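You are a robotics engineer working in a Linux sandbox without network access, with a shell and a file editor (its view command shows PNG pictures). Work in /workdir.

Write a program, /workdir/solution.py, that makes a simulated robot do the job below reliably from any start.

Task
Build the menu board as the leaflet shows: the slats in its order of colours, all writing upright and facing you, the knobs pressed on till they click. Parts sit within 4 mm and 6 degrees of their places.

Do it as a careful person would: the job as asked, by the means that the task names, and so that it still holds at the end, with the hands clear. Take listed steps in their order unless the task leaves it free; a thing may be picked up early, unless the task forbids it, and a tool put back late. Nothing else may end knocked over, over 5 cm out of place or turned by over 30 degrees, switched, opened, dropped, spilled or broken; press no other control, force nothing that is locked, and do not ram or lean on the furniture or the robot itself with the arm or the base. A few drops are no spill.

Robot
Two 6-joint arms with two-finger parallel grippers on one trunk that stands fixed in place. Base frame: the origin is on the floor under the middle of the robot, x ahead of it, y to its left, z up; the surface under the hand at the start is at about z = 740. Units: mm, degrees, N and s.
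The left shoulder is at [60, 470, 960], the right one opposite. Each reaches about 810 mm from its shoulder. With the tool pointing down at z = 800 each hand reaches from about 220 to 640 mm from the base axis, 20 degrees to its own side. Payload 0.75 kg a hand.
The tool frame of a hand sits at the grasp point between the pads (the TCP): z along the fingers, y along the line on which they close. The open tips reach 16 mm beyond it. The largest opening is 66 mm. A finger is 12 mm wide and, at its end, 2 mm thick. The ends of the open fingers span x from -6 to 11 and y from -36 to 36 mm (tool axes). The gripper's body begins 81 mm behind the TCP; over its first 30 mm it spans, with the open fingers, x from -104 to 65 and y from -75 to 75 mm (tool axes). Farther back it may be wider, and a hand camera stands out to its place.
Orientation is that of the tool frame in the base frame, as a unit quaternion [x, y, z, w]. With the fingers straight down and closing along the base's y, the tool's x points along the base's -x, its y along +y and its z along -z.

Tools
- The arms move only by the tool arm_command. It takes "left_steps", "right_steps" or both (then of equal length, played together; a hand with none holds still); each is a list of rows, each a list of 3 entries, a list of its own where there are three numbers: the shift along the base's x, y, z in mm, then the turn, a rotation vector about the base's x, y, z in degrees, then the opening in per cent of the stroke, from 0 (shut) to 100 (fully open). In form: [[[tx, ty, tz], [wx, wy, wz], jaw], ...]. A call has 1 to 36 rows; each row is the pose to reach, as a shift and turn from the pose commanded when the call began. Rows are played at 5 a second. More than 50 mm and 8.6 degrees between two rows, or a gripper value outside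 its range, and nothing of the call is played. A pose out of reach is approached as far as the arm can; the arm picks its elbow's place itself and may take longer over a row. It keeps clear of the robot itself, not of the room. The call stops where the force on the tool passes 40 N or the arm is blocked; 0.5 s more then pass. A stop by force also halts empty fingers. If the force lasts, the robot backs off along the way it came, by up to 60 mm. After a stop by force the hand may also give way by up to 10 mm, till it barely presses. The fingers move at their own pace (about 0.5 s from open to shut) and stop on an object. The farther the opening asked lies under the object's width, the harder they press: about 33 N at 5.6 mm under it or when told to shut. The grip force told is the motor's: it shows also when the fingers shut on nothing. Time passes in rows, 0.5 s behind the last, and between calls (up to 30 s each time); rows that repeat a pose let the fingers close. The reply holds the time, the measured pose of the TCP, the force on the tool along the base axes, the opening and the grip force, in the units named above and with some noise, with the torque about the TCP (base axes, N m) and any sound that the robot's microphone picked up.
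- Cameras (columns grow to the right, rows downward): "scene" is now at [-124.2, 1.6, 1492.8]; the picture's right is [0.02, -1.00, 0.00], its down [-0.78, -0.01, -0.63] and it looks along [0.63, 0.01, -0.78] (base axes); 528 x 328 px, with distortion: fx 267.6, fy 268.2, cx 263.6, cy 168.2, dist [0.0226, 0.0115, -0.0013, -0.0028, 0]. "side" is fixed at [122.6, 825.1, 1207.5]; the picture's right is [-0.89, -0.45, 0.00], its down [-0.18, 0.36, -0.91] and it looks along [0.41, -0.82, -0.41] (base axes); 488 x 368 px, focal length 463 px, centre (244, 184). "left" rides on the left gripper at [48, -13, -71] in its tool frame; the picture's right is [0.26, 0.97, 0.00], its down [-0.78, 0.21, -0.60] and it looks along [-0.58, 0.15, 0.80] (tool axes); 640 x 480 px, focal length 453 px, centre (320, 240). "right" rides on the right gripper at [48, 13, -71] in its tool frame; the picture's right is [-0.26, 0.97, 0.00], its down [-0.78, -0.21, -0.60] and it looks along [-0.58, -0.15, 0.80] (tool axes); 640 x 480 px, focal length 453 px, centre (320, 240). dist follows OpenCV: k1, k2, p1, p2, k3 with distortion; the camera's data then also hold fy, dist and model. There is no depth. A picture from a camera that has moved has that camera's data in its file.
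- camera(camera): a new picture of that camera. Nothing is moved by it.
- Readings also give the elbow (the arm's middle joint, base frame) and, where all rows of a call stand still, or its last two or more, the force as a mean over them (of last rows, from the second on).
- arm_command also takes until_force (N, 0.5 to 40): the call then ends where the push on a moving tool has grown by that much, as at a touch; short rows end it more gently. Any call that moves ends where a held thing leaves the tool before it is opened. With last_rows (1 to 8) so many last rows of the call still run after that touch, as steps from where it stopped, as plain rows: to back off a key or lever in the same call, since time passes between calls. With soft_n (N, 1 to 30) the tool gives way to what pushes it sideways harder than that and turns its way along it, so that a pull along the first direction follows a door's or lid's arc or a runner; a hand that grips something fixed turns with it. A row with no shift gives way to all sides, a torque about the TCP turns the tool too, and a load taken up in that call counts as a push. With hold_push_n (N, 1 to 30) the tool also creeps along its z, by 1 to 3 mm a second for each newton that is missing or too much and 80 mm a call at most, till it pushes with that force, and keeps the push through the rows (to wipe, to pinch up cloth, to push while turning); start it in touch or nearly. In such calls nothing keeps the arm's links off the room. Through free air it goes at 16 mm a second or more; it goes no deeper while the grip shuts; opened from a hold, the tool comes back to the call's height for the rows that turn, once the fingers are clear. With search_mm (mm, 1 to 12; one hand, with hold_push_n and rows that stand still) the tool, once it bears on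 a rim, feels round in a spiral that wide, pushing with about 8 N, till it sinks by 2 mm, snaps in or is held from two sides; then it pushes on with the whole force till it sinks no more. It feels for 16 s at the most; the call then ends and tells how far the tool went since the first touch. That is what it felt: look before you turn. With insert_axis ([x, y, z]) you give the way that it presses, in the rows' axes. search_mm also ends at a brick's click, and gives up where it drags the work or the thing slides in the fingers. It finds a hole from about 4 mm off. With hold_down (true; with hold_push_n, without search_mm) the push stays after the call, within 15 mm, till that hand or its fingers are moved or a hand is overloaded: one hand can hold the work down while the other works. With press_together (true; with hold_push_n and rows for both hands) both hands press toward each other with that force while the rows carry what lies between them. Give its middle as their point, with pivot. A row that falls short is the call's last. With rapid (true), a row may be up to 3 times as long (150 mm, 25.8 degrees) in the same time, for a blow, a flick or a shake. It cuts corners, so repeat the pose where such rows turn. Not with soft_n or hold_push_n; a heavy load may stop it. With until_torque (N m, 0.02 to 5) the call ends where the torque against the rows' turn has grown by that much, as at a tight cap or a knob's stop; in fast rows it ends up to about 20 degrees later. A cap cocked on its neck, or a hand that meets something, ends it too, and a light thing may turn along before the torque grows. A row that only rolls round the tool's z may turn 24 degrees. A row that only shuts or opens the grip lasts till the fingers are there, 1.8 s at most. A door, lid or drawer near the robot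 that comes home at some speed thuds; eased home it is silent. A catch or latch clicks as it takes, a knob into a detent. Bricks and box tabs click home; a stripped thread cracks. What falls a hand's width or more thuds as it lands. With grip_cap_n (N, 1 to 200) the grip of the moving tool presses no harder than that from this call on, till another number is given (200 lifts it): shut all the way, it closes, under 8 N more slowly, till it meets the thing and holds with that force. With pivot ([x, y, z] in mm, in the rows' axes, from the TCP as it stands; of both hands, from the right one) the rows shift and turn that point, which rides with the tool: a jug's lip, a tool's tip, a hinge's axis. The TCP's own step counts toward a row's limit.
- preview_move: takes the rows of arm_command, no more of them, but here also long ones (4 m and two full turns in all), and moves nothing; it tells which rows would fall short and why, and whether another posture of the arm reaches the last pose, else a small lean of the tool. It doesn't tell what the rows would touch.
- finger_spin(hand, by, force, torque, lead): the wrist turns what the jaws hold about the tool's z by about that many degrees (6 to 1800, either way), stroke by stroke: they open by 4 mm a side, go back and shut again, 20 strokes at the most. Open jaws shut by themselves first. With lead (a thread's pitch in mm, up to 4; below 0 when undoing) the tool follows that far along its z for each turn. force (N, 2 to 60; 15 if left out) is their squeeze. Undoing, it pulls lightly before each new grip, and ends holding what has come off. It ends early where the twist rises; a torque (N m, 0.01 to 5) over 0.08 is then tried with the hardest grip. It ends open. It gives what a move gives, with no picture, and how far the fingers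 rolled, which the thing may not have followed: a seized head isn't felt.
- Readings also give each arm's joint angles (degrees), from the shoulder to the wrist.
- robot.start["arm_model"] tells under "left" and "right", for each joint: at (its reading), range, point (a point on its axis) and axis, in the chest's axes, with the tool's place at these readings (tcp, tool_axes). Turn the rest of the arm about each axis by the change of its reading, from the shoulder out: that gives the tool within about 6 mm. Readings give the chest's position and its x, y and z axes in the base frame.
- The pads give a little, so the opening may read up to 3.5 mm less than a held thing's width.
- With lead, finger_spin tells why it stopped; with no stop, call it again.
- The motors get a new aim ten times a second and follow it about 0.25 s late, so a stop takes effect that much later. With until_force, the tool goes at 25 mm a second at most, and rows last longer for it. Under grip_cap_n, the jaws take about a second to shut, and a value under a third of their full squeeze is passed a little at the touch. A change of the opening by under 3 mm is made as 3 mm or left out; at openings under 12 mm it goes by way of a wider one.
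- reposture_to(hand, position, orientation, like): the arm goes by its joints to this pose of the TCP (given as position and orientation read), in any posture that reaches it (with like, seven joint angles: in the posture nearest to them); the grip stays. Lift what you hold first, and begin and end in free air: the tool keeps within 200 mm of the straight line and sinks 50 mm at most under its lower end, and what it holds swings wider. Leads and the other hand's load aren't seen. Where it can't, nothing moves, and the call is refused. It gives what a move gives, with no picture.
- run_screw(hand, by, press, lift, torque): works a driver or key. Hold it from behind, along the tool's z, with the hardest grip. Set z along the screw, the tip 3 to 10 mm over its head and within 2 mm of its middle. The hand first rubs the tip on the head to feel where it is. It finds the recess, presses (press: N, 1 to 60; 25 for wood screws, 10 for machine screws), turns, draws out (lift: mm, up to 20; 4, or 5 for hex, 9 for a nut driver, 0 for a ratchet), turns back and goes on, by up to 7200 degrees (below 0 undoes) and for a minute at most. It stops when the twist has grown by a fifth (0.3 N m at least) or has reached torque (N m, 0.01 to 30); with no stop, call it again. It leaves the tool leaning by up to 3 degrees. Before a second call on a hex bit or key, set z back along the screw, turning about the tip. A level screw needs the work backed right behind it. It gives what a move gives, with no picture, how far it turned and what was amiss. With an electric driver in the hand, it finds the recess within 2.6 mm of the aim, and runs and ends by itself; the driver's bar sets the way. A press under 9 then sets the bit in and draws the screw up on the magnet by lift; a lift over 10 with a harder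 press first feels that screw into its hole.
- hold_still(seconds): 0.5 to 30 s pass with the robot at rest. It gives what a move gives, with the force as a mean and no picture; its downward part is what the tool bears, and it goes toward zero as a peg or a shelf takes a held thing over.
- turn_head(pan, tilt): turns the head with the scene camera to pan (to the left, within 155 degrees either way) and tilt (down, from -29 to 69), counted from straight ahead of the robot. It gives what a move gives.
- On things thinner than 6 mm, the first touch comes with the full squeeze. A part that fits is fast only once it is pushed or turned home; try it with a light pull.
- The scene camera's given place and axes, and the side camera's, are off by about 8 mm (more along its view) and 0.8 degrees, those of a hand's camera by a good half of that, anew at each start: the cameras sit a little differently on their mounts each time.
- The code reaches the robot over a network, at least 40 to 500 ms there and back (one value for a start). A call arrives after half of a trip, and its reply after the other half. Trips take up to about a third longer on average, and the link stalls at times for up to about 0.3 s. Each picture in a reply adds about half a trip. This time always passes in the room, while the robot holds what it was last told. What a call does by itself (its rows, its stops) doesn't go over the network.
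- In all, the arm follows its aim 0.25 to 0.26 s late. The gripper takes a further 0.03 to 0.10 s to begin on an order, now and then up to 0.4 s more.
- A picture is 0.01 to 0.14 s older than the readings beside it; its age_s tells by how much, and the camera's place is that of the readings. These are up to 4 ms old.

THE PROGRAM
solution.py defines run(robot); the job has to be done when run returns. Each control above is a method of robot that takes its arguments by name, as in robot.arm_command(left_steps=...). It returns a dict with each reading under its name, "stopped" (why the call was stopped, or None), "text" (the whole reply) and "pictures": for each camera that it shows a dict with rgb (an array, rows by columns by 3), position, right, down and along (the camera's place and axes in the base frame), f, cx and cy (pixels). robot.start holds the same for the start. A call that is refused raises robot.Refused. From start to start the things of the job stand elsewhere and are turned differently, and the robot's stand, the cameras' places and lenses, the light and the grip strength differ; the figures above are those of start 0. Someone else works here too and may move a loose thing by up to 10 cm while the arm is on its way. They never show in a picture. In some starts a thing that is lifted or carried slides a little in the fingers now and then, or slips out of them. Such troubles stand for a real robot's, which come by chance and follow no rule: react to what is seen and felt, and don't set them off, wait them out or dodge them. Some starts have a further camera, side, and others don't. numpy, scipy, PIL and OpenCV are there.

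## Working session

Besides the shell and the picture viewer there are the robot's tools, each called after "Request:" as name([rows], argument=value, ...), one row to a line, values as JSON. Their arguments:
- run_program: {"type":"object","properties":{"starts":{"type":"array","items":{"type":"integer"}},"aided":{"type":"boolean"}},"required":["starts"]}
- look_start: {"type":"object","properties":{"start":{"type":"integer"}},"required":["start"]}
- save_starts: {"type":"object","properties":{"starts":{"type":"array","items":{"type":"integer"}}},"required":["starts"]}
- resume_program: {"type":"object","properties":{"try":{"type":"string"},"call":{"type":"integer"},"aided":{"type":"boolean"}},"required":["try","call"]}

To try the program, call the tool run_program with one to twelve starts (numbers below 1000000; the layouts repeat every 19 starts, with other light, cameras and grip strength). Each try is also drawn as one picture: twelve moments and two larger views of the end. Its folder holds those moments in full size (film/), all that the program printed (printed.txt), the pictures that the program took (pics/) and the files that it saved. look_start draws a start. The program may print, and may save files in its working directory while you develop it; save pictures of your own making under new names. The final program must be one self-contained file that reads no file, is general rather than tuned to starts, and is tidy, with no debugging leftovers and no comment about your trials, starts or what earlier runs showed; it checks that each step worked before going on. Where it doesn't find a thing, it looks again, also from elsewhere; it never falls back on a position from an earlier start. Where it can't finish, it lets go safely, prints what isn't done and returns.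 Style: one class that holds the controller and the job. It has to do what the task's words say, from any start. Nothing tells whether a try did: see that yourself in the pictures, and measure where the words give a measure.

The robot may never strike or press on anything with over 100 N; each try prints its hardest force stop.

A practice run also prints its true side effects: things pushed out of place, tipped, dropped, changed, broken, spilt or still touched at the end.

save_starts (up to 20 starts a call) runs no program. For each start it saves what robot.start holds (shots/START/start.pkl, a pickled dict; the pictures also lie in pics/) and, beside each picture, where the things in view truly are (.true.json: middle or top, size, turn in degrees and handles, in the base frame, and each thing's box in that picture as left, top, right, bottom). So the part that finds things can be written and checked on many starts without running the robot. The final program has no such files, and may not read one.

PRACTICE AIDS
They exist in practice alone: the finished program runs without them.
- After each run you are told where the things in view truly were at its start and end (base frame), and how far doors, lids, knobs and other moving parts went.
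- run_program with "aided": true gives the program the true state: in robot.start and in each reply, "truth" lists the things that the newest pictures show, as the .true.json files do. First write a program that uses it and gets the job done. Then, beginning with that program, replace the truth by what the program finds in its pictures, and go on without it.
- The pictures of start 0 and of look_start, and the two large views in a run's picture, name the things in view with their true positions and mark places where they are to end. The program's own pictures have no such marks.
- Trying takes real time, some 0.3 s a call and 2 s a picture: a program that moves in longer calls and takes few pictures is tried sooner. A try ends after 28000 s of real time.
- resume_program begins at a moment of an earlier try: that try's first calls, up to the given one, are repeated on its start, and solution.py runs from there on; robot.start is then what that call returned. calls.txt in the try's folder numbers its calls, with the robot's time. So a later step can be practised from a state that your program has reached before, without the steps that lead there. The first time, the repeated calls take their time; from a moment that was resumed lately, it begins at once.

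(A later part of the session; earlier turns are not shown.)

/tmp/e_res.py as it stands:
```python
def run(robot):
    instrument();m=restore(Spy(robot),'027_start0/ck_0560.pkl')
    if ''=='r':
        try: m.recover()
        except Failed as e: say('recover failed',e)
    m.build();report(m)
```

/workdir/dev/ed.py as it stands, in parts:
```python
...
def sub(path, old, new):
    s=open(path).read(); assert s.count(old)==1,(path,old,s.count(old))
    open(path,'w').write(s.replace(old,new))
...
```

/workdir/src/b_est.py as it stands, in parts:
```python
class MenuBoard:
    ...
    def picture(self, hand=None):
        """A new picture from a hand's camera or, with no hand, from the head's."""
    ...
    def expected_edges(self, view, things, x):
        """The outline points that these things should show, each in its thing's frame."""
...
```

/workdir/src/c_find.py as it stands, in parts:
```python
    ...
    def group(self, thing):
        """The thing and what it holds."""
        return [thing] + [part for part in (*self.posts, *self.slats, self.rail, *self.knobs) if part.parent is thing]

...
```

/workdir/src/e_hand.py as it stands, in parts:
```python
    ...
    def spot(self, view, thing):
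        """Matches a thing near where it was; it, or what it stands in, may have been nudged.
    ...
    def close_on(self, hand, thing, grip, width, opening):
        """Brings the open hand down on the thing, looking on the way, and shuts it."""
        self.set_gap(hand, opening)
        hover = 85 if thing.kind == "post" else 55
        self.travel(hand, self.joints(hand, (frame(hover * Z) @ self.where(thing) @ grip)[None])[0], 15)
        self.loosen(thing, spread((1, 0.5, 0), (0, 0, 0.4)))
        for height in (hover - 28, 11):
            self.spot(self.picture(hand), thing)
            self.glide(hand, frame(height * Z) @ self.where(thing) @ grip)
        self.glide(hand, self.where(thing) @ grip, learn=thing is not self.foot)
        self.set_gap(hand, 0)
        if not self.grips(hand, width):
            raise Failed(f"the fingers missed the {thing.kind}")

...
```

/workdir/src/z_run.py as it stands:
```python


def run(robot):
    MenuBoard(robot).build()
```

```bash
cd /workdir; cat dev/harness.py; cat dev/e12.py; cat dev/res.sh; cat dev/build.py; cat dev/ed.py; ls runs | tail -30
```

```text
# ================================================================= development harness
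import json, pickle, time, sys, os
LOG = open('log.txt', 'w') if __name__ != 'offline' else sys.stdout
say = print
def print(*a, **k):
    say(*a, **k, file=LOG); LOG.flush()
import types
sys.modules['sol'] = types.ModuleType('sol'); sys.modules['sol'].Record = Record; Record.__module__ = 'sol'
np.set_printoptions(precision=2, suppress=True, linewidth=200)


SPY = [None]; VERBOSE = False
class Spy:
    def __init__(self, robot):
        SPY[0] = self
        self._r = robot; self.start = robot.start; self.Refused = robot.Refused; self.n = 0; self.truth = {}; self.last = robot.start

    def __getattr__(self, name):
        f = getattr(self._r, name)
        def call(**k):
            self.n += 1
            r = f(**k)
            if name != 'camera': self.last = r
            if r.get('truth') is not None and name == 'camera': self.truth = r['truth']
            extra = [l for l in r['text'].split('\n') if not l.startswith(('t:', 'left_', 'right_', 'chest', 'head pan', 'truth')) and l.strip() and 'allow a turn' not in l and 'every row is' not in l and 'stops so far' not in l]
            if extra and name != 'camera': print('   [%d %s]' % (self.n, name), ' | '.join(extra)[:400])
            return r
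        return call


def overlay(m, view, name):
    im = cv2.resize(np.uint8(view.rgb[:, :, ::-1]), None, fx=1 if view.hand else 2, fy=1 if view.hand else 2, interpolation=cv2.INTER_CUBIC)
    k = 1 if view.hand else 2
    things = m.things + view.fingers
    e = m.expected_edges(view, things, m.x)
    if len(e.owner):
        px = project(view, e.points)[0]; off = edge_offsets(view, e, px, np.full(len(px), 3.))
        for p, o in zip(px, off):
            q = ((p + .5) * k - .5) * 16
            cv2.circle(im, (int(q[0]), int(q[1])), 18, (0, 0, 255) if np.isnan(o) else (0, 255, 0) if abs(o) < 1.2 else (255, 0, 255), -1, cv2.LINE_AA, 4)
    cv2.imwrite(name + '.jpg', im)


def from_truth(m, things):
    by = {}
    for t in things: by.setdefault(t['name'], []).append(t)
    T = lambda t: frame(t['centre'], rot(t['yaw'] * DEG * Z))
    flat = spread((3, 3, 0.1), (0.05, 0.05, 1.5))
    m.foot = m.add('foot', None, T(by['menu board foot'][0]), flat); m.rail = m.add('rail', None, T(by['top rail'][0]), flat)
    m.knobs = [m.add('knob', None, T(t), flat) for t in by['post knob']]
    m.posts = [m.add('post', None, T(t), flat) for t in by['grooved post']]
    m.slats = {(n, c): m.add(n, None, T(t), spread((3, 3, 0.2), (0.7, 0.1, 1.5)), c) for n in ('dish', 'price') for t, c in zip(by[n + ' slat'], (YELLOW, BLUE, RED, GREEN))}
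    for n, k in (('dish rack', 'dish slat'), ('price rack', 'price slat'), ('post rack', 'grooved post')):
        c = np.mean([t['centre'] for t in by[k]], 0); c[2] = 740
        m.add(n, None, frame(c, rot(by[k][0]['yaw'] * DEG * Z)), flat)


def show(T):
    return '%s yaw %.1f tilt %.1f' % (T[:3, 3].round(1), heading(T) / DEG, np.arccos(np.clip(T[2, 2], -1, 1)) / DEG)



def checkpoint(m, name):
    d = {k: v for k, v in vars(m).items() if k != 'robot'}
    d['reading'] = {k: v for k, v in d['reading'].items() if k != 'pictures'}
    pickle.dump((m.robot.n, d), open('ck_%s.pkl' % name, 'wb'))


def restore(r, path, cls=None):
    m = (cls or MenuBoard).__new__(cls or MenuBoard); r.n, d = pickle.load(open('/workdir/runs/' + path, 'rb')); vars(m).update(d); m.robot = r
    if not hasattr(m, 'fitted'): m.fitted = []; m.heard = ''; m.front = min(apply(m.where(t), corners_of(t.solids))[:, 0].min() for t in m.things)
    if not hasattr(m, 'pressed'):
        m.pressed = {}; m.setbacks = 0
        for h in m.hands: h.plan = None
    return m


def corners(m, t):
    p = np.vstack([b.points for b in t.solids]); return apply(m.where(t), np.array(list(itertools.product(*zip(p.min(0), p.max(0))))))


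def look(m, h, tag=''):
    v = m.picture(h); m.study(v); overlay(m, v, 'v%03d%s' % (m.robot.n, tag))
    print('  look', m.robot.n, h.name if h else 'scene', tag, [(t.kind, int(v.matched[t][0]), int(v.matched[t][1])) for t in m.things if v.matched.get(t, (0, 0))[1] > 9 and (not m.saw(v, t) or t.parent)])
    return v


def true_of(m, name, near=None):
    ts = [t for t in m.robot.truth if t['name'] == name]
    if near is not None: ts = sorted(ts, key=lambda t: np.linalg.norm(np.subtract(t['centre'], near)))[:1]
    return [(t['centre'], t['yaw'], t['tilt']) for t in ts]


def calibrate(m, n=6):
    for h in m.hands:
        T = frame(m.read_pose(h)[:3, 3] + 20 * Z, m.read_pose(h)[:3, :3])
        m.take_reading(m.robot.reposture_to(hand=h.name, position=T[:3, 3].tolist(), orientation=Rotation.from_matrix(T[:3, :3]).as_quat().tolist())); h.command = T
        v = m.picture(h); m.match(v, [h.tool])
    for h in m.hands: m.travel(h, PARKED, 40)
    for h in m.hands:
        seen = []
        near = [t for t in m.things if t.kind in (('dish rack', 'foot', 'rail') if h is m.left else ('price rack', 'post rack', 'foot'))]
        for i in range(n):
            Q = m.viewpoints(h, corners(m, near[i % 3]), 330 if i < 3 else 250, 50 if i < 3 else 30, seen, 45)
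            m.travel(h, Q[0], 45 if i < 3 else 25); seen.append(Q[0])
            v = m.picture(h)
            if i < 2: m.match(v, [h.tool])
            m.study(v)
        m.travel(h, PARKED)


NAMES={'foot':'menu board foot','rail':'top rail','knob':'post knob','post':'grooved post','dish':'dish slat','price':'price slat'}
def truth(m, t):
    T = m.where(t); c = [x for x in m.robot.truth if x['name'] == NAMES.get(t.kind)]
    if not c: return '(no truth)'
    c = min(c, key=lambda x: np.linalg.norm(x['centre'] - T[:3, 3])); return 'true %s yaw %.0f tilt %.0f' % (np.array(c['centre']), c['yaw'], c['tilt'])
def wrap_method(name):
    def deco(f):
        old = getattr(MenuBoard, name); setattr(MenuBoard, name, lambda m, *a, **k: f(old, m, *a, **k))
    return deco
def instrument():
    @wrap_method('study')
    def _(old, m, v):
        old(m, v)
        if not hasattr(v, 'done'): v.done = 1
        overlay(m, v, 'v%04d' % m.robot.n)
        bad = ' '.join('!%s:%d/%d' % (t.kind, *v.matched[t][:2]) for t in m.things if v.matched.get(t, (0, 0))[1] > 14 and not m.saw(v, t))
        if bad: print('    look', m.robot.n, v.hand.name if v.hand else 'scene', bad)
        return v
    @wrap_method('feel_way')
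    def _(old, m, h, goal, entry, aside):
        n = m.robot.n; ok = old(m, h, goal, entry, aside); b = frame(BOTTOM[h.load.kind] * Z)
        print('   feel', m.robot.n, ok, 'steps', m.robot.n - n, aside, (inv(goal @ b) @ m.where(h.load) @ b)[:3, 3] - (0, 0, entry), m.reading[h.name + '_ft_force']); return ok
    @wrap_method('check_load')
    def _(old, m, h):
        t = h.load; a = inv(m.where(h.tool)) @ m.where(t); v = old(m, h); d = frame(np.negative(PADS)) @ inv(m.where(h.tool)) @ m.where(t) @ inv(a) @ frame(PADS)
        if np.linalg.norm(d[:3, 3]) > 1.5 or np.linalg.norm(rotvec(d[:3, :3])) > 2 * DEG: print('   SLID', m.robot.n, t.kind, d[:3, 3], rotvec(d[:3, :3]) / DEG, 'gap', h.gap)
        if not m.saw(v, t): print('   UNSEEN', m.robot.n, t.kind)
        return v
    def step(old, m, p):
        t = p.thing if isinstance(p, Record) else m.foot
        print('DRAG' if t is m.foot else 'FIT' if p.base is m.foot else 'ASIDE', t.kind, 'call', m.robot.n, 't %.0f' % m.reading['t'], *((p.hand.name, 'cost %.0f low %.0f' % (p.cost, p.low), 'grip', show(p.grip)) if hasattr(p, 'hand') else ()))
        try: old(m, p)
        finally: print('   est', show(m.where(t)), truth(m, t), '| foot', show(m.where(m.foot)), truth(m, m.foot))
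    @wrap_method('inch')
    def _(old, m, h, point, shift, yaw=0.):
        local = apply(inv(m.where(h.tool)), [point]); q = h.q; c = inverse(inv(h.shoulder) @ h.command[None])[0]; old(m, h, point, shift, yaw)
        p = h.plan; rim = (m.where(p.base) @ p.place @ frame(BOTTOM[p.thing.kind] * Z))[:3, 3] + p.entry * Z
        print('      inch', h.name, p.thing.kind, 'at', point - rim, 'want', np.array(shift), 'got', apply(m.where(h.tool), local)[0] - point, 'dcmd', (inverse(inv(h.shoulder) @ h.command[None])[0] - c) / DEG, 'dq', (h.q - q) / DEG, 'lag', (c - q) / DEG, 'f', m.reading[h.name + '_ft_force'])
    for name in ('carry', 'drag'): wrap_method(name)(step)
    @wrap_method('press')
    def _(old, m, t):
        print('PRESS call', m.robot.n); return old(m, t)
    @wrap_method('advance')
    def _(old, m):
        checkpoint(m, '%04d' % m.robot.n); return old(m)
    @wrap_method('recover')
    def _(old, m):
        checkpoint(m, '%04dr' % m.robot.n); print('RECOVER call', m.robot.n); old(m)
    global print
    plain = print
    def print(*a, **k):
        plain(*a, **k)
        if a and str(a[0]) == 'Trouble:': say('@%d' % SPY[0].n, str(a[1]).replace('; the commanded pose is now the measured one', '')[:110])
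def report(m):
    say('END fitted', len(m.fitted), 'pressed', list(m.pressed.values()), 'calls', m.robot.n); checkpoint(m, 'end'); m.robot.camera(camera='scene')
def run(robot):
    instrument();m=MenuBoard(Spy(robot));m.build();report(m)
#!/bin/bash
# res.sh 027_start0/ck_0560.pkl [r]  : builds a program that resumes from a checkpoint
cat > /tmp/e_res.py <<F
def run(robot):
    instrument();m=restore(Spy(robot),'$1')
    if '$2'=='r':
        try: m.recover()
        except Failed as e: say('recover failed',e)
    m.build();report(m)
F
python3 /workdir/dev/build.py /tmp/e_res.py
import sys,glob
parts=sorted(glob.glob('/workdir/src/[a-y]_*.py'))
s=''.join(open(p).read() for p in parts)
if len(sys.argv)>1: s+=open('/workdir/dev/harness.py').read()+open(sys.argv[1]).read()
else: s+=open('/workdir/src/z_run.py').read()
compile(s,'solution.py','exec')
open('/workdir/solution.py','w').write(s)
print(len(s.split('\n')),'lines')
A,B,C,D,E,F=['/workdir/src/'+x for x in('a_geo.py','b_est.py','c_find.py','d_move.py','e_hand.py','f_foot.py')]
H='/workdir/dev/harness.py'
def sub(path, old, new):
    s=open(path).read(); assert s.count(old)==1,(path,old,s.count(old))
    open(path,'w').write(s.replace(old,new))
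def between_(path, a, b, new):
    s=open(path).read(); i=s.index(a); j=s.index(b,i) if b else len(s)
    open(path,'w').write(s[:i]+new+s[j:])
026_start14
026_start15
026_start16
026_start17
026_start18
027_start0
027_start14
027_start15
027_start17
027_start2
027_start8
028_start0
029_start29
029_start30
029_start31
029_start32
029_start33
029_start34
029_start35
029_start36
030_start35
031_start35
032_start34
032_start37
032_start38
032_start39
032_start40
032_start41
032_start42
032_start43
```

```bash
cd /workdir; grep -v "inch\|^ *press" runs/032_start41/log.txt | tail -70 | cut -c1-220; echo; echo ======; grep -v "inch\|^ *press" runs/032_start34/log.txt | head -90 | cut -c1-220
```

```text
    look 546 right !price:0/17
   est [420.8 -68.9 882.5] yaw -90.1 tilt 0.1 true [419. -63. 910.] yaw -90 tilt 1 | foot [420.9  15.6 755.5] yaw -90.1 tilt 0.1 true [419.  22. 755.] yaw -90 tilt 0
    look 551 right !price:0/15
    look 552 scene !dish:7/34 !dish:7/34 !dish:11/34 !price:0/15 !price:5/17 !price:0/15
FIT rail call 552 t 904 left cost 5 low 0 grip [ 1.2  0.  12.4] yaw 180.0 tilt 170.0
    look 557 left !rail:6/207
    look 557 left !rail:117/210
   est [453.3 476.7 753. ] yaw -0.2 tilt 0.0 true [394. 501. 753.] yaw 0 tilt 0 | foot [420.9  15.6 755.5] yaw -90.2 tilt 0.1 true [419.  22. 755.] yaw -90 tilt 0
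Trouble: the rail isn't where it was
RECOVER call 557
    look 561 scene !dish:7/34 !dish:7/34 !dish:13/34 !price:0/15 !price:7/17 !price:0/15 !rail:38/65
GUESS rail [0.71 0.53 0.51 0.47] [398. 496.] -1
    look 574 scene !dish:9/34 !dish:8/34 !dish:11/34 !price:0/15 !price:5/17 !price:0/15
FIT rail call 574 t 951 left cost 10 low 0 grip [ 1.2  0.  12.4] yaw 180.0 tilt 170.0
   feel 603 True steps 9 [0. 0.] [-0.44 -0.24 -3.98] [3.5, -4.5, 0.1]
   est [421.1  15.7 912.4] yaw -90.2 tilt 0.1 true [419.  21. 944.] yaw -90 tilt 1 | foot [420.9  15.6 755.4] yaw -90.2 tilt 0.1 true [419.  22. 755.] yaw -90 tilt 0
    look 611 scene !dish:5/34 !dish:0/17 !dish:7/34 !dish:8/19 !price:0/15 !price:0/15
FIT knob call 611 t 1001 right cost 18 low 0 grip [ 5.7 -0.  11.7] yaw -0.0 tilt 130.0
   est [ 600.2 -218.8  753. ] yaw -94.5 tilt 0.0 true [ 599. -211.  753.] yaw -12 tilt 0 | foot [420.9  15.6 755.5] yaw -90.2 tilt 0.1 true [419.  22. 755.] yaw -90 tilt 0
Trouble: the knob isn't where it was
RECOVER call 616
    look 620 scene !dish:7/34 !dish:0/17 !dish:8/34 !dish:6/19 !price:0/15 !price:0/15
    look 624 scene !dish:7/34 !dish:0/17 !dish:7/34 !dish:3/19 !price:0/15 !price:0/15
FIT knob call 624 t 1031 right cost 19 low 0 grip [ 5.7 -0.  11.7] yaw -0.0 tilt 130.0
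    look 628 right !price rack:15/35
    look 628 right !price rack:15/35
   est [ 352.2 -433.   753. ] yaw -94.5 tilt 0.0 true [ 353. -424.  753.] yaw 130 tilt 0 | foot [420.9  15.6 755.5] yaw -90.2 tilt 0.1 true [419.  22. 755.] yaw -90 tilt 0
Trouble: the knob isn't where it was
RECOVER call 628
    look 634 scene !dish:7/34 !dish:0/17 !dish:7/34 !dish:5/19 !price:0/15 !price:0/15
    look 638 scene !dish:6/34 !dish:0/17 !dish:7/34 !dish:7/19 !price:0/15 !price:0/15
FIT knob call 638 t 1058 right cost 20 low 0 grip [-1.5 -5.5 11.7] yaw -105.0 tilt 130.0
   est [ 477.7 -448.   753. ] yaw -94.5 tilt 0.0 true [ 478. -438.  753.] yaw -141 tilt 0 | foot [421.   15.6 755.6] yaw -90.2 tilt 0.1 true [419.  22. 755.] yaw -90 tilt 0
Trouble: the knob isn't where it was
RECOVER call 642
    look 646 scene !dish:7/34 !dish:0/17 !dish:6/34 !dish:8/19 !price:0/15 !price:0/15
    look 650 scene !dish:7/34 !dish:0/17 !dish:8/34 !dish:7/19 !price:0/15 !price:0/15
FIT knob call 650 t 1081 right cost 19 low 0 grip [-0.  -5.7 11.7] yaw -90.0 tilt 130.0
   est [ 600.4 -218.9  753. ] yaw -95.0 tilt 0.0 true [ 599. -211.  753.] yaw -12 tilt 0 | foot [421.   15.6 755.6] yaw -90.2 tilt 0.1 true [419.  22. 755.] yaw -90 tilt 0
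Trouble: the knob isn't where it was
RECOVER call 654
    look 659 scene !dish:7/34 !dish:0/17 !dish:8/34 !dish:7/19 !price:0/15
    look 663 scene !dish:7/34 !dish:0/17 !dish:7/34 !dish:8/19 !price:0/15
FIT knob call 663 t 1107 right cost 19 low 0 grip [ 5.7 -0.  11.7] yaw -0.0 tilt 130.0
    look 667 right !price rack:23/43
    look 667 right !price rack:24/44
   est [ 352.4 -432.7  753. ] yaw -94.4 tilt 0.0 true [ 353. -424.  753.] yaw 130 tilt 0 | foot [421.   15.7 755.7] yaw -90.2 tilt 0.1 true [419.  22. 755.] yaw -90 tilt 0
Trouble: the knob isn't where it was
RECOVER call 667
    look 672 scene !dish:6/34 !dish:0/17 !dish:9/34 !dish:7/19 !price:0/15
    look 676 scene !dish:6/34 !dish:0/17 !dish:7/34 !dish:9/19 !price:0/15
FIT knob call 676 t 1133 right cost 21 low 0 grip [ 5.7 -0.  11.7] yaw -0.0 tilt 130.0
   est [ 352.8 -433.6  753. ] yaw -95.8 tilt 0.0 true [ 353. -424.  753.] yaw 130 tilt 0 | foot [421.   15.7 755.8] yaw -90.2 tilt 0.1 true [419.  22. 755.] yaw -90 tilt 0
Trouble: the knob isn't where it was
RECOVER call 680
    look 686 scene !dish:6/34 !dish:0/17 !dish:7/34 !dish:9/19
    look 690 scene !dish:7/34 !dish:0/17 !dish:9/34 !dish:9/19
FIT knob call 690 t 1160 right cost 22 low 0 grip [ 5.7 -0.  11.7] yaw -0.0 tilt 130.0
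    look 694 right !price rack:31/52
   est [ 352.9 -433.9  753. ] yaw -95.8 tilt 0.0 true [ 353. -424.  753.] yaw 130 tilt 0 | foot [421.   15.7 755.8] yaw -90.2 tilt 0.1 true [419.  22. 755.] yaw -90 tilt 0
Trouble: the knob isn't where it was
RECOVER call 694
    look 699 scene !dish:6/34 !dish:0/17 !dish:9/34 !dish:10/19
    look 703 scene !dish:8/34 !dish:0/17 !dish:7/34 !dish:10/19
FIT knob call 703 t 1190 right cost 22 low 0 grip [ 5.  -2.9 11.7] yaw -30.0 tilt 130.0
    look 707 right !price rack:7/24
    look 707 right !price rack:7/24
   est [ 478.  -448.2  752.9] yaw -95.3 tilt 0.0 true [ 478. -438.  753.] yaw -141 tilt 0 | foot [421.   15.7 755.8] yaw -90.2 tilt 0.1 true [419.  22. 755.] yaw -90 tilt 0
Trouble: the knob isn't where it was
Not done: 3 x knob not fitted

======
GUESS leaflet [0.83 0.56 0.51 0.38] [ 708. -240.] -87
GUESS dish rack [0.81 0.52 0.45 0.35] [432. 156.] -91
GUESS post rack [0.66 0.44 0.41 0.4 ] [ 442. -486.] -87
GUESS price rack [0.62 0.38 0.38 0.28] [ 466. -352.] -82
GUESS foot [0.9  0.6  0.56 0.55] [376. -74.] -6
GUESS rail [0.84 0.7  0.7  0.61] [ 610. -128.] -79
GUESS knob [0.99 0.96 0.93 0.57] [ 446. -266.] -94
GUESS knob [0.96 0.93 0.57 0.  ] [ 258. -484.] -94
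GUESS knob [0.93 0.57 0.  ] [ 320. -266.] -94
COLOURS (2, 4, 1, 3) 2.0
ORDER (4, 3, 2, 1) 0.0
ORDER (4, 3, 2, 1) 0.0
COLOURS (4, 3, 2, 1) 0.0
ORDER (1, 2, 3, 4) 1.2
COLOURS (3, 1, 4, 2) 1.0
    look 51 scene !dish:18/36 !price:10/17 !price:1/16 !price:3/16 !price:3/16
  way 14 [381.85 -79.38 -90.  ] strokes 3 [] []
DRAG foot call 51 t 114
   drag [335.89 -98.41 -45.  ] [ 334.4 -103.2  755.2] yaw -42.1 tilt 0.6 [3.5, 2.3, -3.4]
   drag [ 333.53 -100.66  -47.87] [ 332.1 -104.4  755.2] yaw -44.7 tilt 0.5 [4.3, 2.6, -0.5]
   est [ 332.7 -103.8  755. ] yaw -44.8 tilt 0.0 true [ 335. -103.  755.] yaw -44 tilt 0 | foot [ 332.7 -103.8  755. ] yaw -44.8 tilt 0.0 true [ 335. -103.  755.] yaw -44 tilt 0
    look 73 scene !dish:19/36 !price:2/16 !price:1/16
  way 10 [384.01 -80.53 -90.  ] strokes 2 ['knob'] ['rail']
ASIDE knob call 73 t 155 right cost 0 low 0 grip [ 3.  0. 13.] yaw 180.0 tilt 180.0
   est [ 259.7 -195.   753. ] yaw 0.1 tilt 0.0 true [ 265. -195.  753.] yaw -51 tilt 0 | foot [ 332.5 -103.5  755.1] yaw -44.9 tilt 0.0 true [ 335. -103.  755.] yaw -44 tilt 0
    look 96 scene !dish:18/36 !post:7/15
  way 10 [383.76 -80.38 -90.  ] strokes 2 [] []
DRAG foot call 96 t 197
   drag [ 350.22 -121.15  -44.9 ] [ 339.2 -110.6  755. ] yaw -43.5 tilt 0.4 [-8.2, 0.6, 4.8]
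   drag [ 349.05 -122.29  -46.34] [ 340.  -112.7  754.9] yaw -44.4 tilt 0.4 [1.3, 6.7, 0.2]
   est [ 340.1 -112.8  755. ] yaw -44.5 tilt 0.0 true [ 343. -112.  755.] yaw -44 tilt 0 | foot [ 340.1 -112.8  755. ] yaw -44.5 tilt 0.0 true [ 343. -112.  755.] yaw -44 tilt 0
    look 118 scene !dish:19/36 !price:9/17 !price:2/16 !price:1/16
  way 8 [404.55 -85.81 -90.  ] strokes 1 [] ['rail']
  way 7 [ 404.55 -110.81  -90.  ] strokes 1 [] []
DRAG foot call 118 t 231
   drag [ 404.55 -110.81  -90.  ] [ 418.7 -108.3  755.3] yaw -86.5 tilt 0.4 [-5.0, 7.3, -0.2]
   drag [ 408.54 -110.93  -93.51] [ 423.7 -108.2  755.3] yaw -89.8 tilt 0.3 [-5.2, 6.9, -0.9]
   est [ 423.8 -108.2  755. ] yaw -89.6 tilt 0.0 true [ 426. -108.  755.] yaw -89 tilt 0 | foot [ 423.8 -108.2  755. ] yaw -89.6 tilt 0.0 true [ 426. -108.  755.] yaw -89 tilt 0
    look 141 scene !dish:18/36 !price:10/17 !price:1/16 !price:2/16 !price:7/16
  way 6 [417.13 -84.19 -90.  ] strokes 1 [] ['rail']
ASIDE rail call 141 t 282 right cost 62 low 0 grip [-6.2  0.  14.4] yaw -0.0 tilt 160.0
   [153 arm_command] stopped in row 5 (right hand): the held thing left the tool; the commanded pose is now the measured one
   est [ 611.9 -120.4  788.4] yaw 94.0 tilt 14.6 true [ 613. -117.  753.] yaw 100 tilt 0 | foot [ 424.1 -108.3  755. ] yaw -89.5 tilt 0.0 true [ 426. -108.  755.] yaw -89 tilt 0
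Trouble: the right arm was stopped: stopped in row 5 (right hand): the held thing left the tool; the commanded pose is now the measured one
RECOVER call 153
    look 158 scene !dish:19/36 !price:10/17 !price:1/16 !price:2/16 !price:7/16
    look 162 scene !dish:19/36 !price:10/17 !price:1/16 !price:2/16 !price:3/16
  way 4 [423.66 -83.35 -89.36] strokes 1 [] ['rail']
ASIDE rail call 162 t 328 right cost 62 low 0 grip [-4.1  0.  15.6] yaw 180.0 tilt 140.0
   [174 arm_command] stopped in row 5 (right hand): the held thing left the tool; the commanded pose is now the measured one
   est [ 619.7 -119.7  790.2] yaw 86.5 tilt 9.1 true [ 623. -117.  753.] yaw 95 tilt 0 | foot [ 423.9 -108.4  755.1] yaw -89.4 tilt 0.0 true [ 426. -108.  755.] yaw -89 tilt 0
Trouble: the right arm was stopped: stopped in row 5 (right hand): the held thing left the tool; the commanded pose is now the measured one
RECOVER call 174
    look 180 scene !dish:20/36 !price:10/17 !price:1/16 !price:1/16 !price:7/16
    look 184 scene !dish:19/36 !price:1/16 !price:2/16
  way 4 [423.19 -83.43 -89.25] strokes 1 [] ['rail']
ASIDE rail call 184 t 375 right cost 51 low 0 grip [-7.6  0.   9.2] yaw -0.0 tilt 150.0
   SLID 198 rail [ 1.42  0.56 -2.08] [ 0.68  0.28 -1.5 ] gap 27.3
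   est [260.5 121.9 753. ] yaw 89.8 tilt 0.0 true [264. 121. 753.] yaw 90 tilt 0 | foot [ 423.5 -108.4  755.1] yaw -89.2 tilt 0.0 true [ 426. -108.  755.] yaw -89 tilt 0
    look 208 scene !dish:16/32 !post:0/19 !post:5/25 !post:14/33 !price:7/16
   GONE post rack 19.0 84.0
GUESS post rack [0.17 0.17 0.15 0.13] [296. 156.] -94
GUESS post rack [0.81 0.56 0.44 0.35] [ 436. -480.] -88
  way 4 [422.79 -83.51 -89.38] strokes 1 [] []
DRAG foot call 211 t 432
    look 219 left !foot:1/100
    look 219 left !foot:20/81
   est [ 422.9 -108.2  755.1] yaw -89.3 tilt 0.0 true [ 496. -116.  755.] yaw -87 tilt 0 | foot [ 422.9 -108.2  755.1] yaw -89.3 tilt 0.0 true [ 496. -116.  755.] yaw -87 tilt 0
Trouble: the foot isn't where it was
RECOVER call 219
    look 224 scene !dish:20/36 !price:10/17 !price:1/16 !price:2/16 !price:7/16 !foot:15/91
   GONE foot 15.0 91.0
GUESS foot [0.93 0.58 0.57 0.55] [ 496. -118.] -86
    look 228 scene !dish:19/36 !price:10/17 !price:1/16 !price:1/16 !price:6/16
  way 21 [417.31 -81.88 -90.  ] strokes 2 [] []
DRAG foot call 228 t 470
   drag [ 455.55  -84.07 -120.  ] [449.4 -80.2 755.2] yaw -117.9 tilt 0.4 [3.7, 4.3, -4.7]
   drag [ 453.55 -108.24 -105.  ] [ 462.2 -113.8  755.1] yaw -106.6 tilt 0.2 [-3.1, -1.8, -0.4]
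   drag [ 474.25 -108.24  -75.  ] [ 481.5 -115.3  755.8] yaw -76.2 tilt 0.6 [-5.1, -5.0, -0.7]
   drag [ 434.14  -84.09 -105.  ] [423.5 -80.  755.3] yaw -102.0 tilt 0.4 [3.3, 4.0, -4.3]
   drag [ 430.83  -83.11 -108.04] [421.4 -79.5 755.1] yaw -104.9 tilt 0.4 [2.0, 3.3, -5.1]
   est [422.2 -79.3 755. ] yaw -104.9 tilt 0.0 true [427. -78. 755.] yaw -104 tilt 0 | foot [422.2 -79.3 755. ] yaw -104.9 tilt 0.0 true [427. -78. 755.] yaw -104 tilt 0
    look 259 scene !dish:20/36 !price:2/16
  way 5 [ 399.29 -101.29  -90.  ] strokes 1 [] []
DRAG foot call 259 t 530
    look 265 left !dish rack:11/19
   drag [ 399.29 -101.29  -90.  ] [407.5 -91.3 756.1] yaw -91.5 tilt 0.7 [5.4, -3.5, 0.8]
   drag [ 397.63 -101.31  -88.53] [405.7 -91.8 755.8] yaw -90.0 tilt 0.7 [7.3, -2.9, 0.6]
   est [404.7 -90.7 755. ] yaw -89.2 tilt 0.0 true [409. -90. 755.] yaw -89 tilt 0 | foot [404.7 -90.7 755. ] yaw -89.2 tilt 0.0 true [409. -90. 755.] yaw -89 tilt 0
    look 283 scene !dish:10/30 !price:0/16 !price:2/16 !price:7/16
```

```bash
cd /workdir; python3 - <<'E'
exec(open('/workdir/dev/ed.py').read())
sub(E,'''        for height in (hover - 28, 11):
            self.spot(self.picture(hand), thing)
''','''        for height in (hover - 28, 11):
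            view = self.picture(hand)
            if height == 11 or len(self.expected_edges(view, self.group(thing.parent or thing), self.x).owner) > 25:  # a leaning hand sees it late
                self.spot(view, thing)
''')
E
dev/res.sh 032_start41/ck_0611.pkl; grep -h "SLID\|left the tool\|slipped" runs/0*/log.txt | cut -c1-150 | awk '{print}' | head -60
```

```text
1783 lines
   SLID 173 post [-0.36 -0.07  0.92] [-0.04  4.22 -0.01] gap 22.6
   SLID 438 dish [-0.5  -0.24  1.95] [-0.14 -0.6  -0.01] gap 4.7
   [572 arm_command] stopped in row 5 (left hand): the held thing left the tool; the commanded pose is now the measured one
FAILED the left arm was stopped: stopped in row 5 (left hand): the held thing left the tool; the commanded pose is now the measured one
   SLID 144 post [-1.21 -0.15 24.59] [0.51 1.28 0.19] gap 22.8
   SLID 357 dish [0.02 0.31 1.56] [-0.94 -0.65  0.09] gap 4.8
   [60 arm_command] stopped in row 5 (left hand): the held thing left the tool; the commanded pose is now the measured one
FAILED the left arm was stopped: stopped in row 5 (left hand): the held thing left the tool; the commanded pose is now the measured one
   SLID 89 knob [-3.09  1.17  8.63] [ 0.02 -4.41  0.03] gap 21.2
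   [572 arm_command] stopped in row 5 (left hand): the held thing left the tool; the commanded pose is now the measured one
Trouble: the left arm was stopped: stopped in row 5 (left hand): the held thing left the tool; the commanded pose is now the measured one
   SLID 67 rail [0.2  0.01 1.67] [-0.06 -0.09 -0.03] gap 27.3
   SLID 170 post [-1.2   0.02  2.26] [-0.06  0.61  0.07] gap 22.9
   SLID 209 post [-1.22 -0.08 29.55] [0.06 0.25 0.12] gap 22.9
   SLID 365 dish [-0.03 -0.09  1.23] [-0.15 -2.49 -0.16] gap 4.8
   SLID 434 dish [-0.51 -0.19  1.68] [-0.16 -0.99 -0.08] gap 4.8
   SLID 590 knob [-0.36 -0.02 -2.17] [ -0.03 -29.87  -0.02] gap 20.8
   SLID 732 knob [-0.42  0.02  0.22] [ 0.06 -2.27  0.06] gap 20.7
   SLID 976 knob [ 0.4   0.17 -0.13] [-0.05  4.22  0.04] gap 20.6
   SLID 979 knob [-0.57 -0.06  0.29] [ 0.04 -4.29 -0.  ] gap 20.6
   SLID 68 knob [-0.26  0.01 -1.81] [-0.06  0.48  0.  ] gap 20.0
   SLID 297 post [0.05 0.05 2.52] [-0.05 -0.04  0.16] gap 22.8
   [153 arm_command] stopped in row 5 (right hand): the held thing left the tool; the commanded pose is now the measured one
Trouble: the right arm was stopped: stopped in row 5 (right hand): the held thing left the tool; the commanded pose is now the measured one
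   [174 arm_command] stopped in row 5 (right hand): the held thing left the tool; the commanded pose is now the measured one
Trouble: the right arm was stopped: stopped in row 5 (right hand): the held thing left the tool; the commanded pose is now the measured one
   SLID 198 rail [ 1.42  0.56 -2.08] [ 0.68  0.28 -1.5 ] gap 27.3
   SLID 724 rail [-0.3   0.03  3.21] [-0.02  0.1   0.11] gap 27.3
   SLID 308 dish [-0.32 -0.08  0.79] [-0.05 -2.2  -0.21] gap 5.0
   SLID 232 post [-1.04  0.04 25.15] [-0.07 -0.25  0.19] gap 23.0
   SLID 279 dish [-0.13 -0.07  1.13] [-0.12 -2.22 -0.1 ] gap 4.8
   SLID 423 dish [-0.38 -0.24  1.86] [-0.13 -0.45  0.01] gap 4.8
```

Request:
resume_program(try="032_start41", call=611, aided=true)

```text
start 41: the program crashed; ended at 1002 s after 0 calls; force stops 0; side effects: none; picture: runs/033_start41/film.png
truly, at the start (base frame, mm): menu board foot middle [531.0, 21.0, 755.0], turned -67.0 degrees; grooved post middle [293.0, -332.0, 839.0], turned -89.0 degrees; grooved post middle [373.0, -330.0, 839.0], turned -89.0 degrees; grooved post middle [453.0, -328.0, 839.0], turned -89.0 degrees; dish slat middle [435.0, 326.0, 761.0], turned -53.0 degrees; dish slat middle [339.0, 254.0, 761.0], turned -53.0 degrees; dish slat middle [482.0, 362.0, 761.0], turned -53.0 degrees; dish slat middle [387.0, 290.0, 761.0], turned -53.0 degrees; price slat middle [357.0, -187.0, 761.0], turned -91.0 degrees; price slat middle [477.0, -189.0, 761.0], turned -91.0 degrees; price slat middle [297.0, -186.0, 761.0], turned -91.0 degrees; price slat middle [417.0, -188.0, 761.0], turned -91.0 degrees; top rail middle [353.0, 3.0, 753.0], turned 82.0 degrees; post knob middle [478.0, -438.0, 753.0], turned -141.0 degrees; post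 knob middle [599.0, -211.0, 753.0], turned -12.0 degrees; post knob middle [353.0, -424.0, 753.0], turned 130.0 degrees
truly, at the end (base frame, mm): menu board foot middle [419.0, 22.0, 755.0], turned -90.0 degrees; grooved post middle [419.0, 146.0, 843.0], turned 91.0 degrees; grooved post middle [419.0, -23.0, 843.0], turned 90.0 degrees; grooved post middle [419.0, -102.0, 843.0], turned -91.0 degrees; dish slat middle [420.0, 60.0, 786.0], turned -90.0 degrees; dish slat middle [419.0, 62.0, 818.0], turned -90.0 degrees; dish slat middle [420.0, 60.0, 849.0], turned -90.0 degrees; dish slat middle [420.0, 60.0, 881.0], turned -90.0 degrees; price slat middle [420.0, -63.0, 786.0], turned -90.0 degrees; price slat middle [419.0, -62.0, 818.0], turned -90.0 degrees; price slat middle [419.0, -62.0, 849.0], turned -90.0 degrees; price slat middle [420.0, -62.0, 881.0], turned -90.0 degrees; top rail middle [420.0, 21.0, 912.0], turned -90.0 degrees; post knob middle [478.0, -438.0, 753.0], turned -141.0 degrees; post knob middle [599.0, -211.0, 753.0], turned -12.0 degrees; post knob middle [353.0, -424.0, 753.0], turned 130.0 degrees
Traceback (most recent call last):
  File "solution.py", line 1778, in run
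    instrument();m=restore(Spy(robot),'032_start41/ck_0611.pkl')
                   ~~~~~~~^^^^^^^^^^^^^^^^^^^^^^^^^^^^^^^^^^^^^^
  File "solution.py", line 1680, in restore
    m = (cls or MenuBoard).__new__(cls or MenuBoard); r.n, d = pickle.load(open('/workdir/runs/' + path, 'rb')); vars(m).update(d); m.robot = r
                                                                           ~~~~^^^^^^^^^^^^^^^^^^^^^^^^^^^^^^^
FileNotFoundError: [Errno 2] No such file or directory: '/workdir/runs/032_start41/ck_0611.pkl'
```

```bash
cd /workdir; ls runs/032_start41/ | grep ck_ | tr '\n' ' '; echo; ls runs/032_start42/ | grep ck_ | tr '\n' ' '; grep -n "a leaning hand" src/e_hand.py; df -h /workdir | tail -1
```

```text
ck_0000.pkl ck_0048.pkl ck_0072.pkl ck_0109.pkl ck_0132.pkl ck_0178.pkl ck_0180.pkl ck_0213.pkl ck_0218.pkl ck_0255.pkl ck_0257.pkl ck_0292.pkl ck_0294.pkl ck_0329.pkl ck_0331.pkl ck_0365.pkl ck_0367.pkl ck_0403.pkl ck_0405.pkl ck_0440.pkl ck_0442.pkl ck_0475.pkl ck_0477.pkl ck_0513.pkl ck_0515.pkl ck_0549.pkl ck_0551.pkl ck_0557r.pkl ck_0573.pkl ck_0608.pkl ck_0610.pkl ck_0616r.pkl ck_0623.pkl ck_0628r.pkl ck_0637.pkl ck_0642r.pkl ck_0649.pkl ck_0654r.pkl ck_0662.pkl ck_0667r.pkl ck_0675.pkl ck_0680r.pkl ck_0689.pkl ck_0694r.pkl ck_0702.pkl ck_end.pkl 
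ck_0000.pkl ck_0049.pkl ck_0072.pkl ck_0095.pkl ck_0124.pkl ck_0147.pkl ck_0166.pkl ck_0189.pkl ck_0222.pkl ck_0224.pkl ck_0287.pkl ck_0292.pkl ck_0323.pkl ck_0325.pkl ck_0358.pkl ck_0363.pkl ck_0398.pkl ck_0400.pkl ck_0433.pkl ck_0435.pkl ck_0471.pkl ck_0476.pkl ck_0510.pkl ck_0512.pkl ck_0546.pkl ck_0548.pkl ck_0583.pkl ck_0585.pkl ck_0620.pkl ck_0622.pkl ck_0654.pkl ck_0656.pkl ck_0661r.pkl ck_0668.pkl ck_0673r.pkl ck_0681.pkl ck_0686r.pkl ck_0693.pkl ck_0699r.pkl ck_0707.pkl ck_0712r.pkl ck_0719.pkl ck_0724r.pkl ck_0732.pkl ck_0737r.pkl ck_0744.pkl ck_end.pkl 68:            if height == 11 or len(self.expected_edges(view, self.group(thing.parent or thing), self.x).owner) > 25:  # a leaning hand sees it late
/dev/vda        252G  4.6G   77G   6% /
```

```bash
cd /workdir; dev/res.sh 032_start41/ck_0610.pkl
```

```text
1783 lines
```

Request:
resume_program(try="032_start41", call=610, aided=true)

```text
start 41: the program ran to its end; ended at 1234 s after 146 calls; force stops 0; side effects: none; picture: runs/034_start41/film.png
truly, at the start (base frame, mm): menu board foot middle [531.0, 21.0, 755.0], turned -67.0 degrees; grooved post middle [293.0, -332.0, 839.0], turned -89.0 degrees; grooved post middle [373.0, -330.0, 839.0], turned -89.0 degrees; grooved post middle [453.0, -328.0, 839.0], turned -89.0 degrees; dish slat middle [435.0, 326.0, 761.0], turned -53.0 degrees; dish slat middle [339.0, 254.0, 761.0], turned -53.0 degrees; dish slat middle [482.0, 362.0, 761.0], turned -53.0 degrees; dish slat middle [387.0, 290.0, 761.0], turned -53.0 degrees; price slat middle [357.0, -187.0, 761.0], turned -91.0 degrees; price slat middle [477.0, -189.0, 761.0], turned -91.0 degrees; price slat middle [297.0, -186.0, 761.0], turned -91.0 degrees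; price slat middle [417.0, -188.0, 761.0], turned -91.0 degrees; top rail middle [353.0, 3.0, 753.0], turned 82.0 degrees; post knob middle [478.0, -438.0, 753.0], turned -141.0 degrees; post knob middle [599.0, -211.0, 753.0], turned -12.0 degrees; post knob middle [353.0, -424.0, 753.0], turned 130.0 degrees
truly, at the end (base frame, mm): menu board foot middle [419.0, 22.0, 755.0], turned -90.0 degrees; grooved post middle [419.0, 146.0, 843.0], turned 91.0 degrees; grooved post middle [419.0, -23.0, 843.0], turned 90.0 degrees; grooved post middle [419.0, -102.0, 843.0], turned -91.0 degrees; dish slat middle [420.0, 61.0, 786.0], turned -90.0 degrees; dish slat middle [419.0, 62.0, 818.0], turned -90.0 degrees; dish slat middle [420.0, 62.0, 849.0], turned -90.0 degrees; dish slat middle [420.0, 62.0, 881.0], turned -90.0 degrees; price slat middle [420.0, -63.0, 786.0], turned -90.0 degrees; price slat middle [419.0, -62.0, 818.0], turned -90.0 degrees; price slat middle [419.0, -62.0, 849.0], turned -90.0 degrees; price slat middle [419.0, -62.0, 881.0], turned -91.0 degrees; top rail middle [420.0, 22.0, 912.0], turned -90.0 degrees; post knob middle [419.0, -23.0, 938.0], turned 0.0 degrees; post knob middle [419.0, 146.0, 938.0], turned -56.0 degrees; post knob middle [419.0, -102.0, 938.0], turned 132.0 degrees
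END fitted 15 pressed [True, True, True] calls 755
```

```bash
cd /workdir; python3 dev/build.py dev/e12.py
```

```text
1779 lines
```

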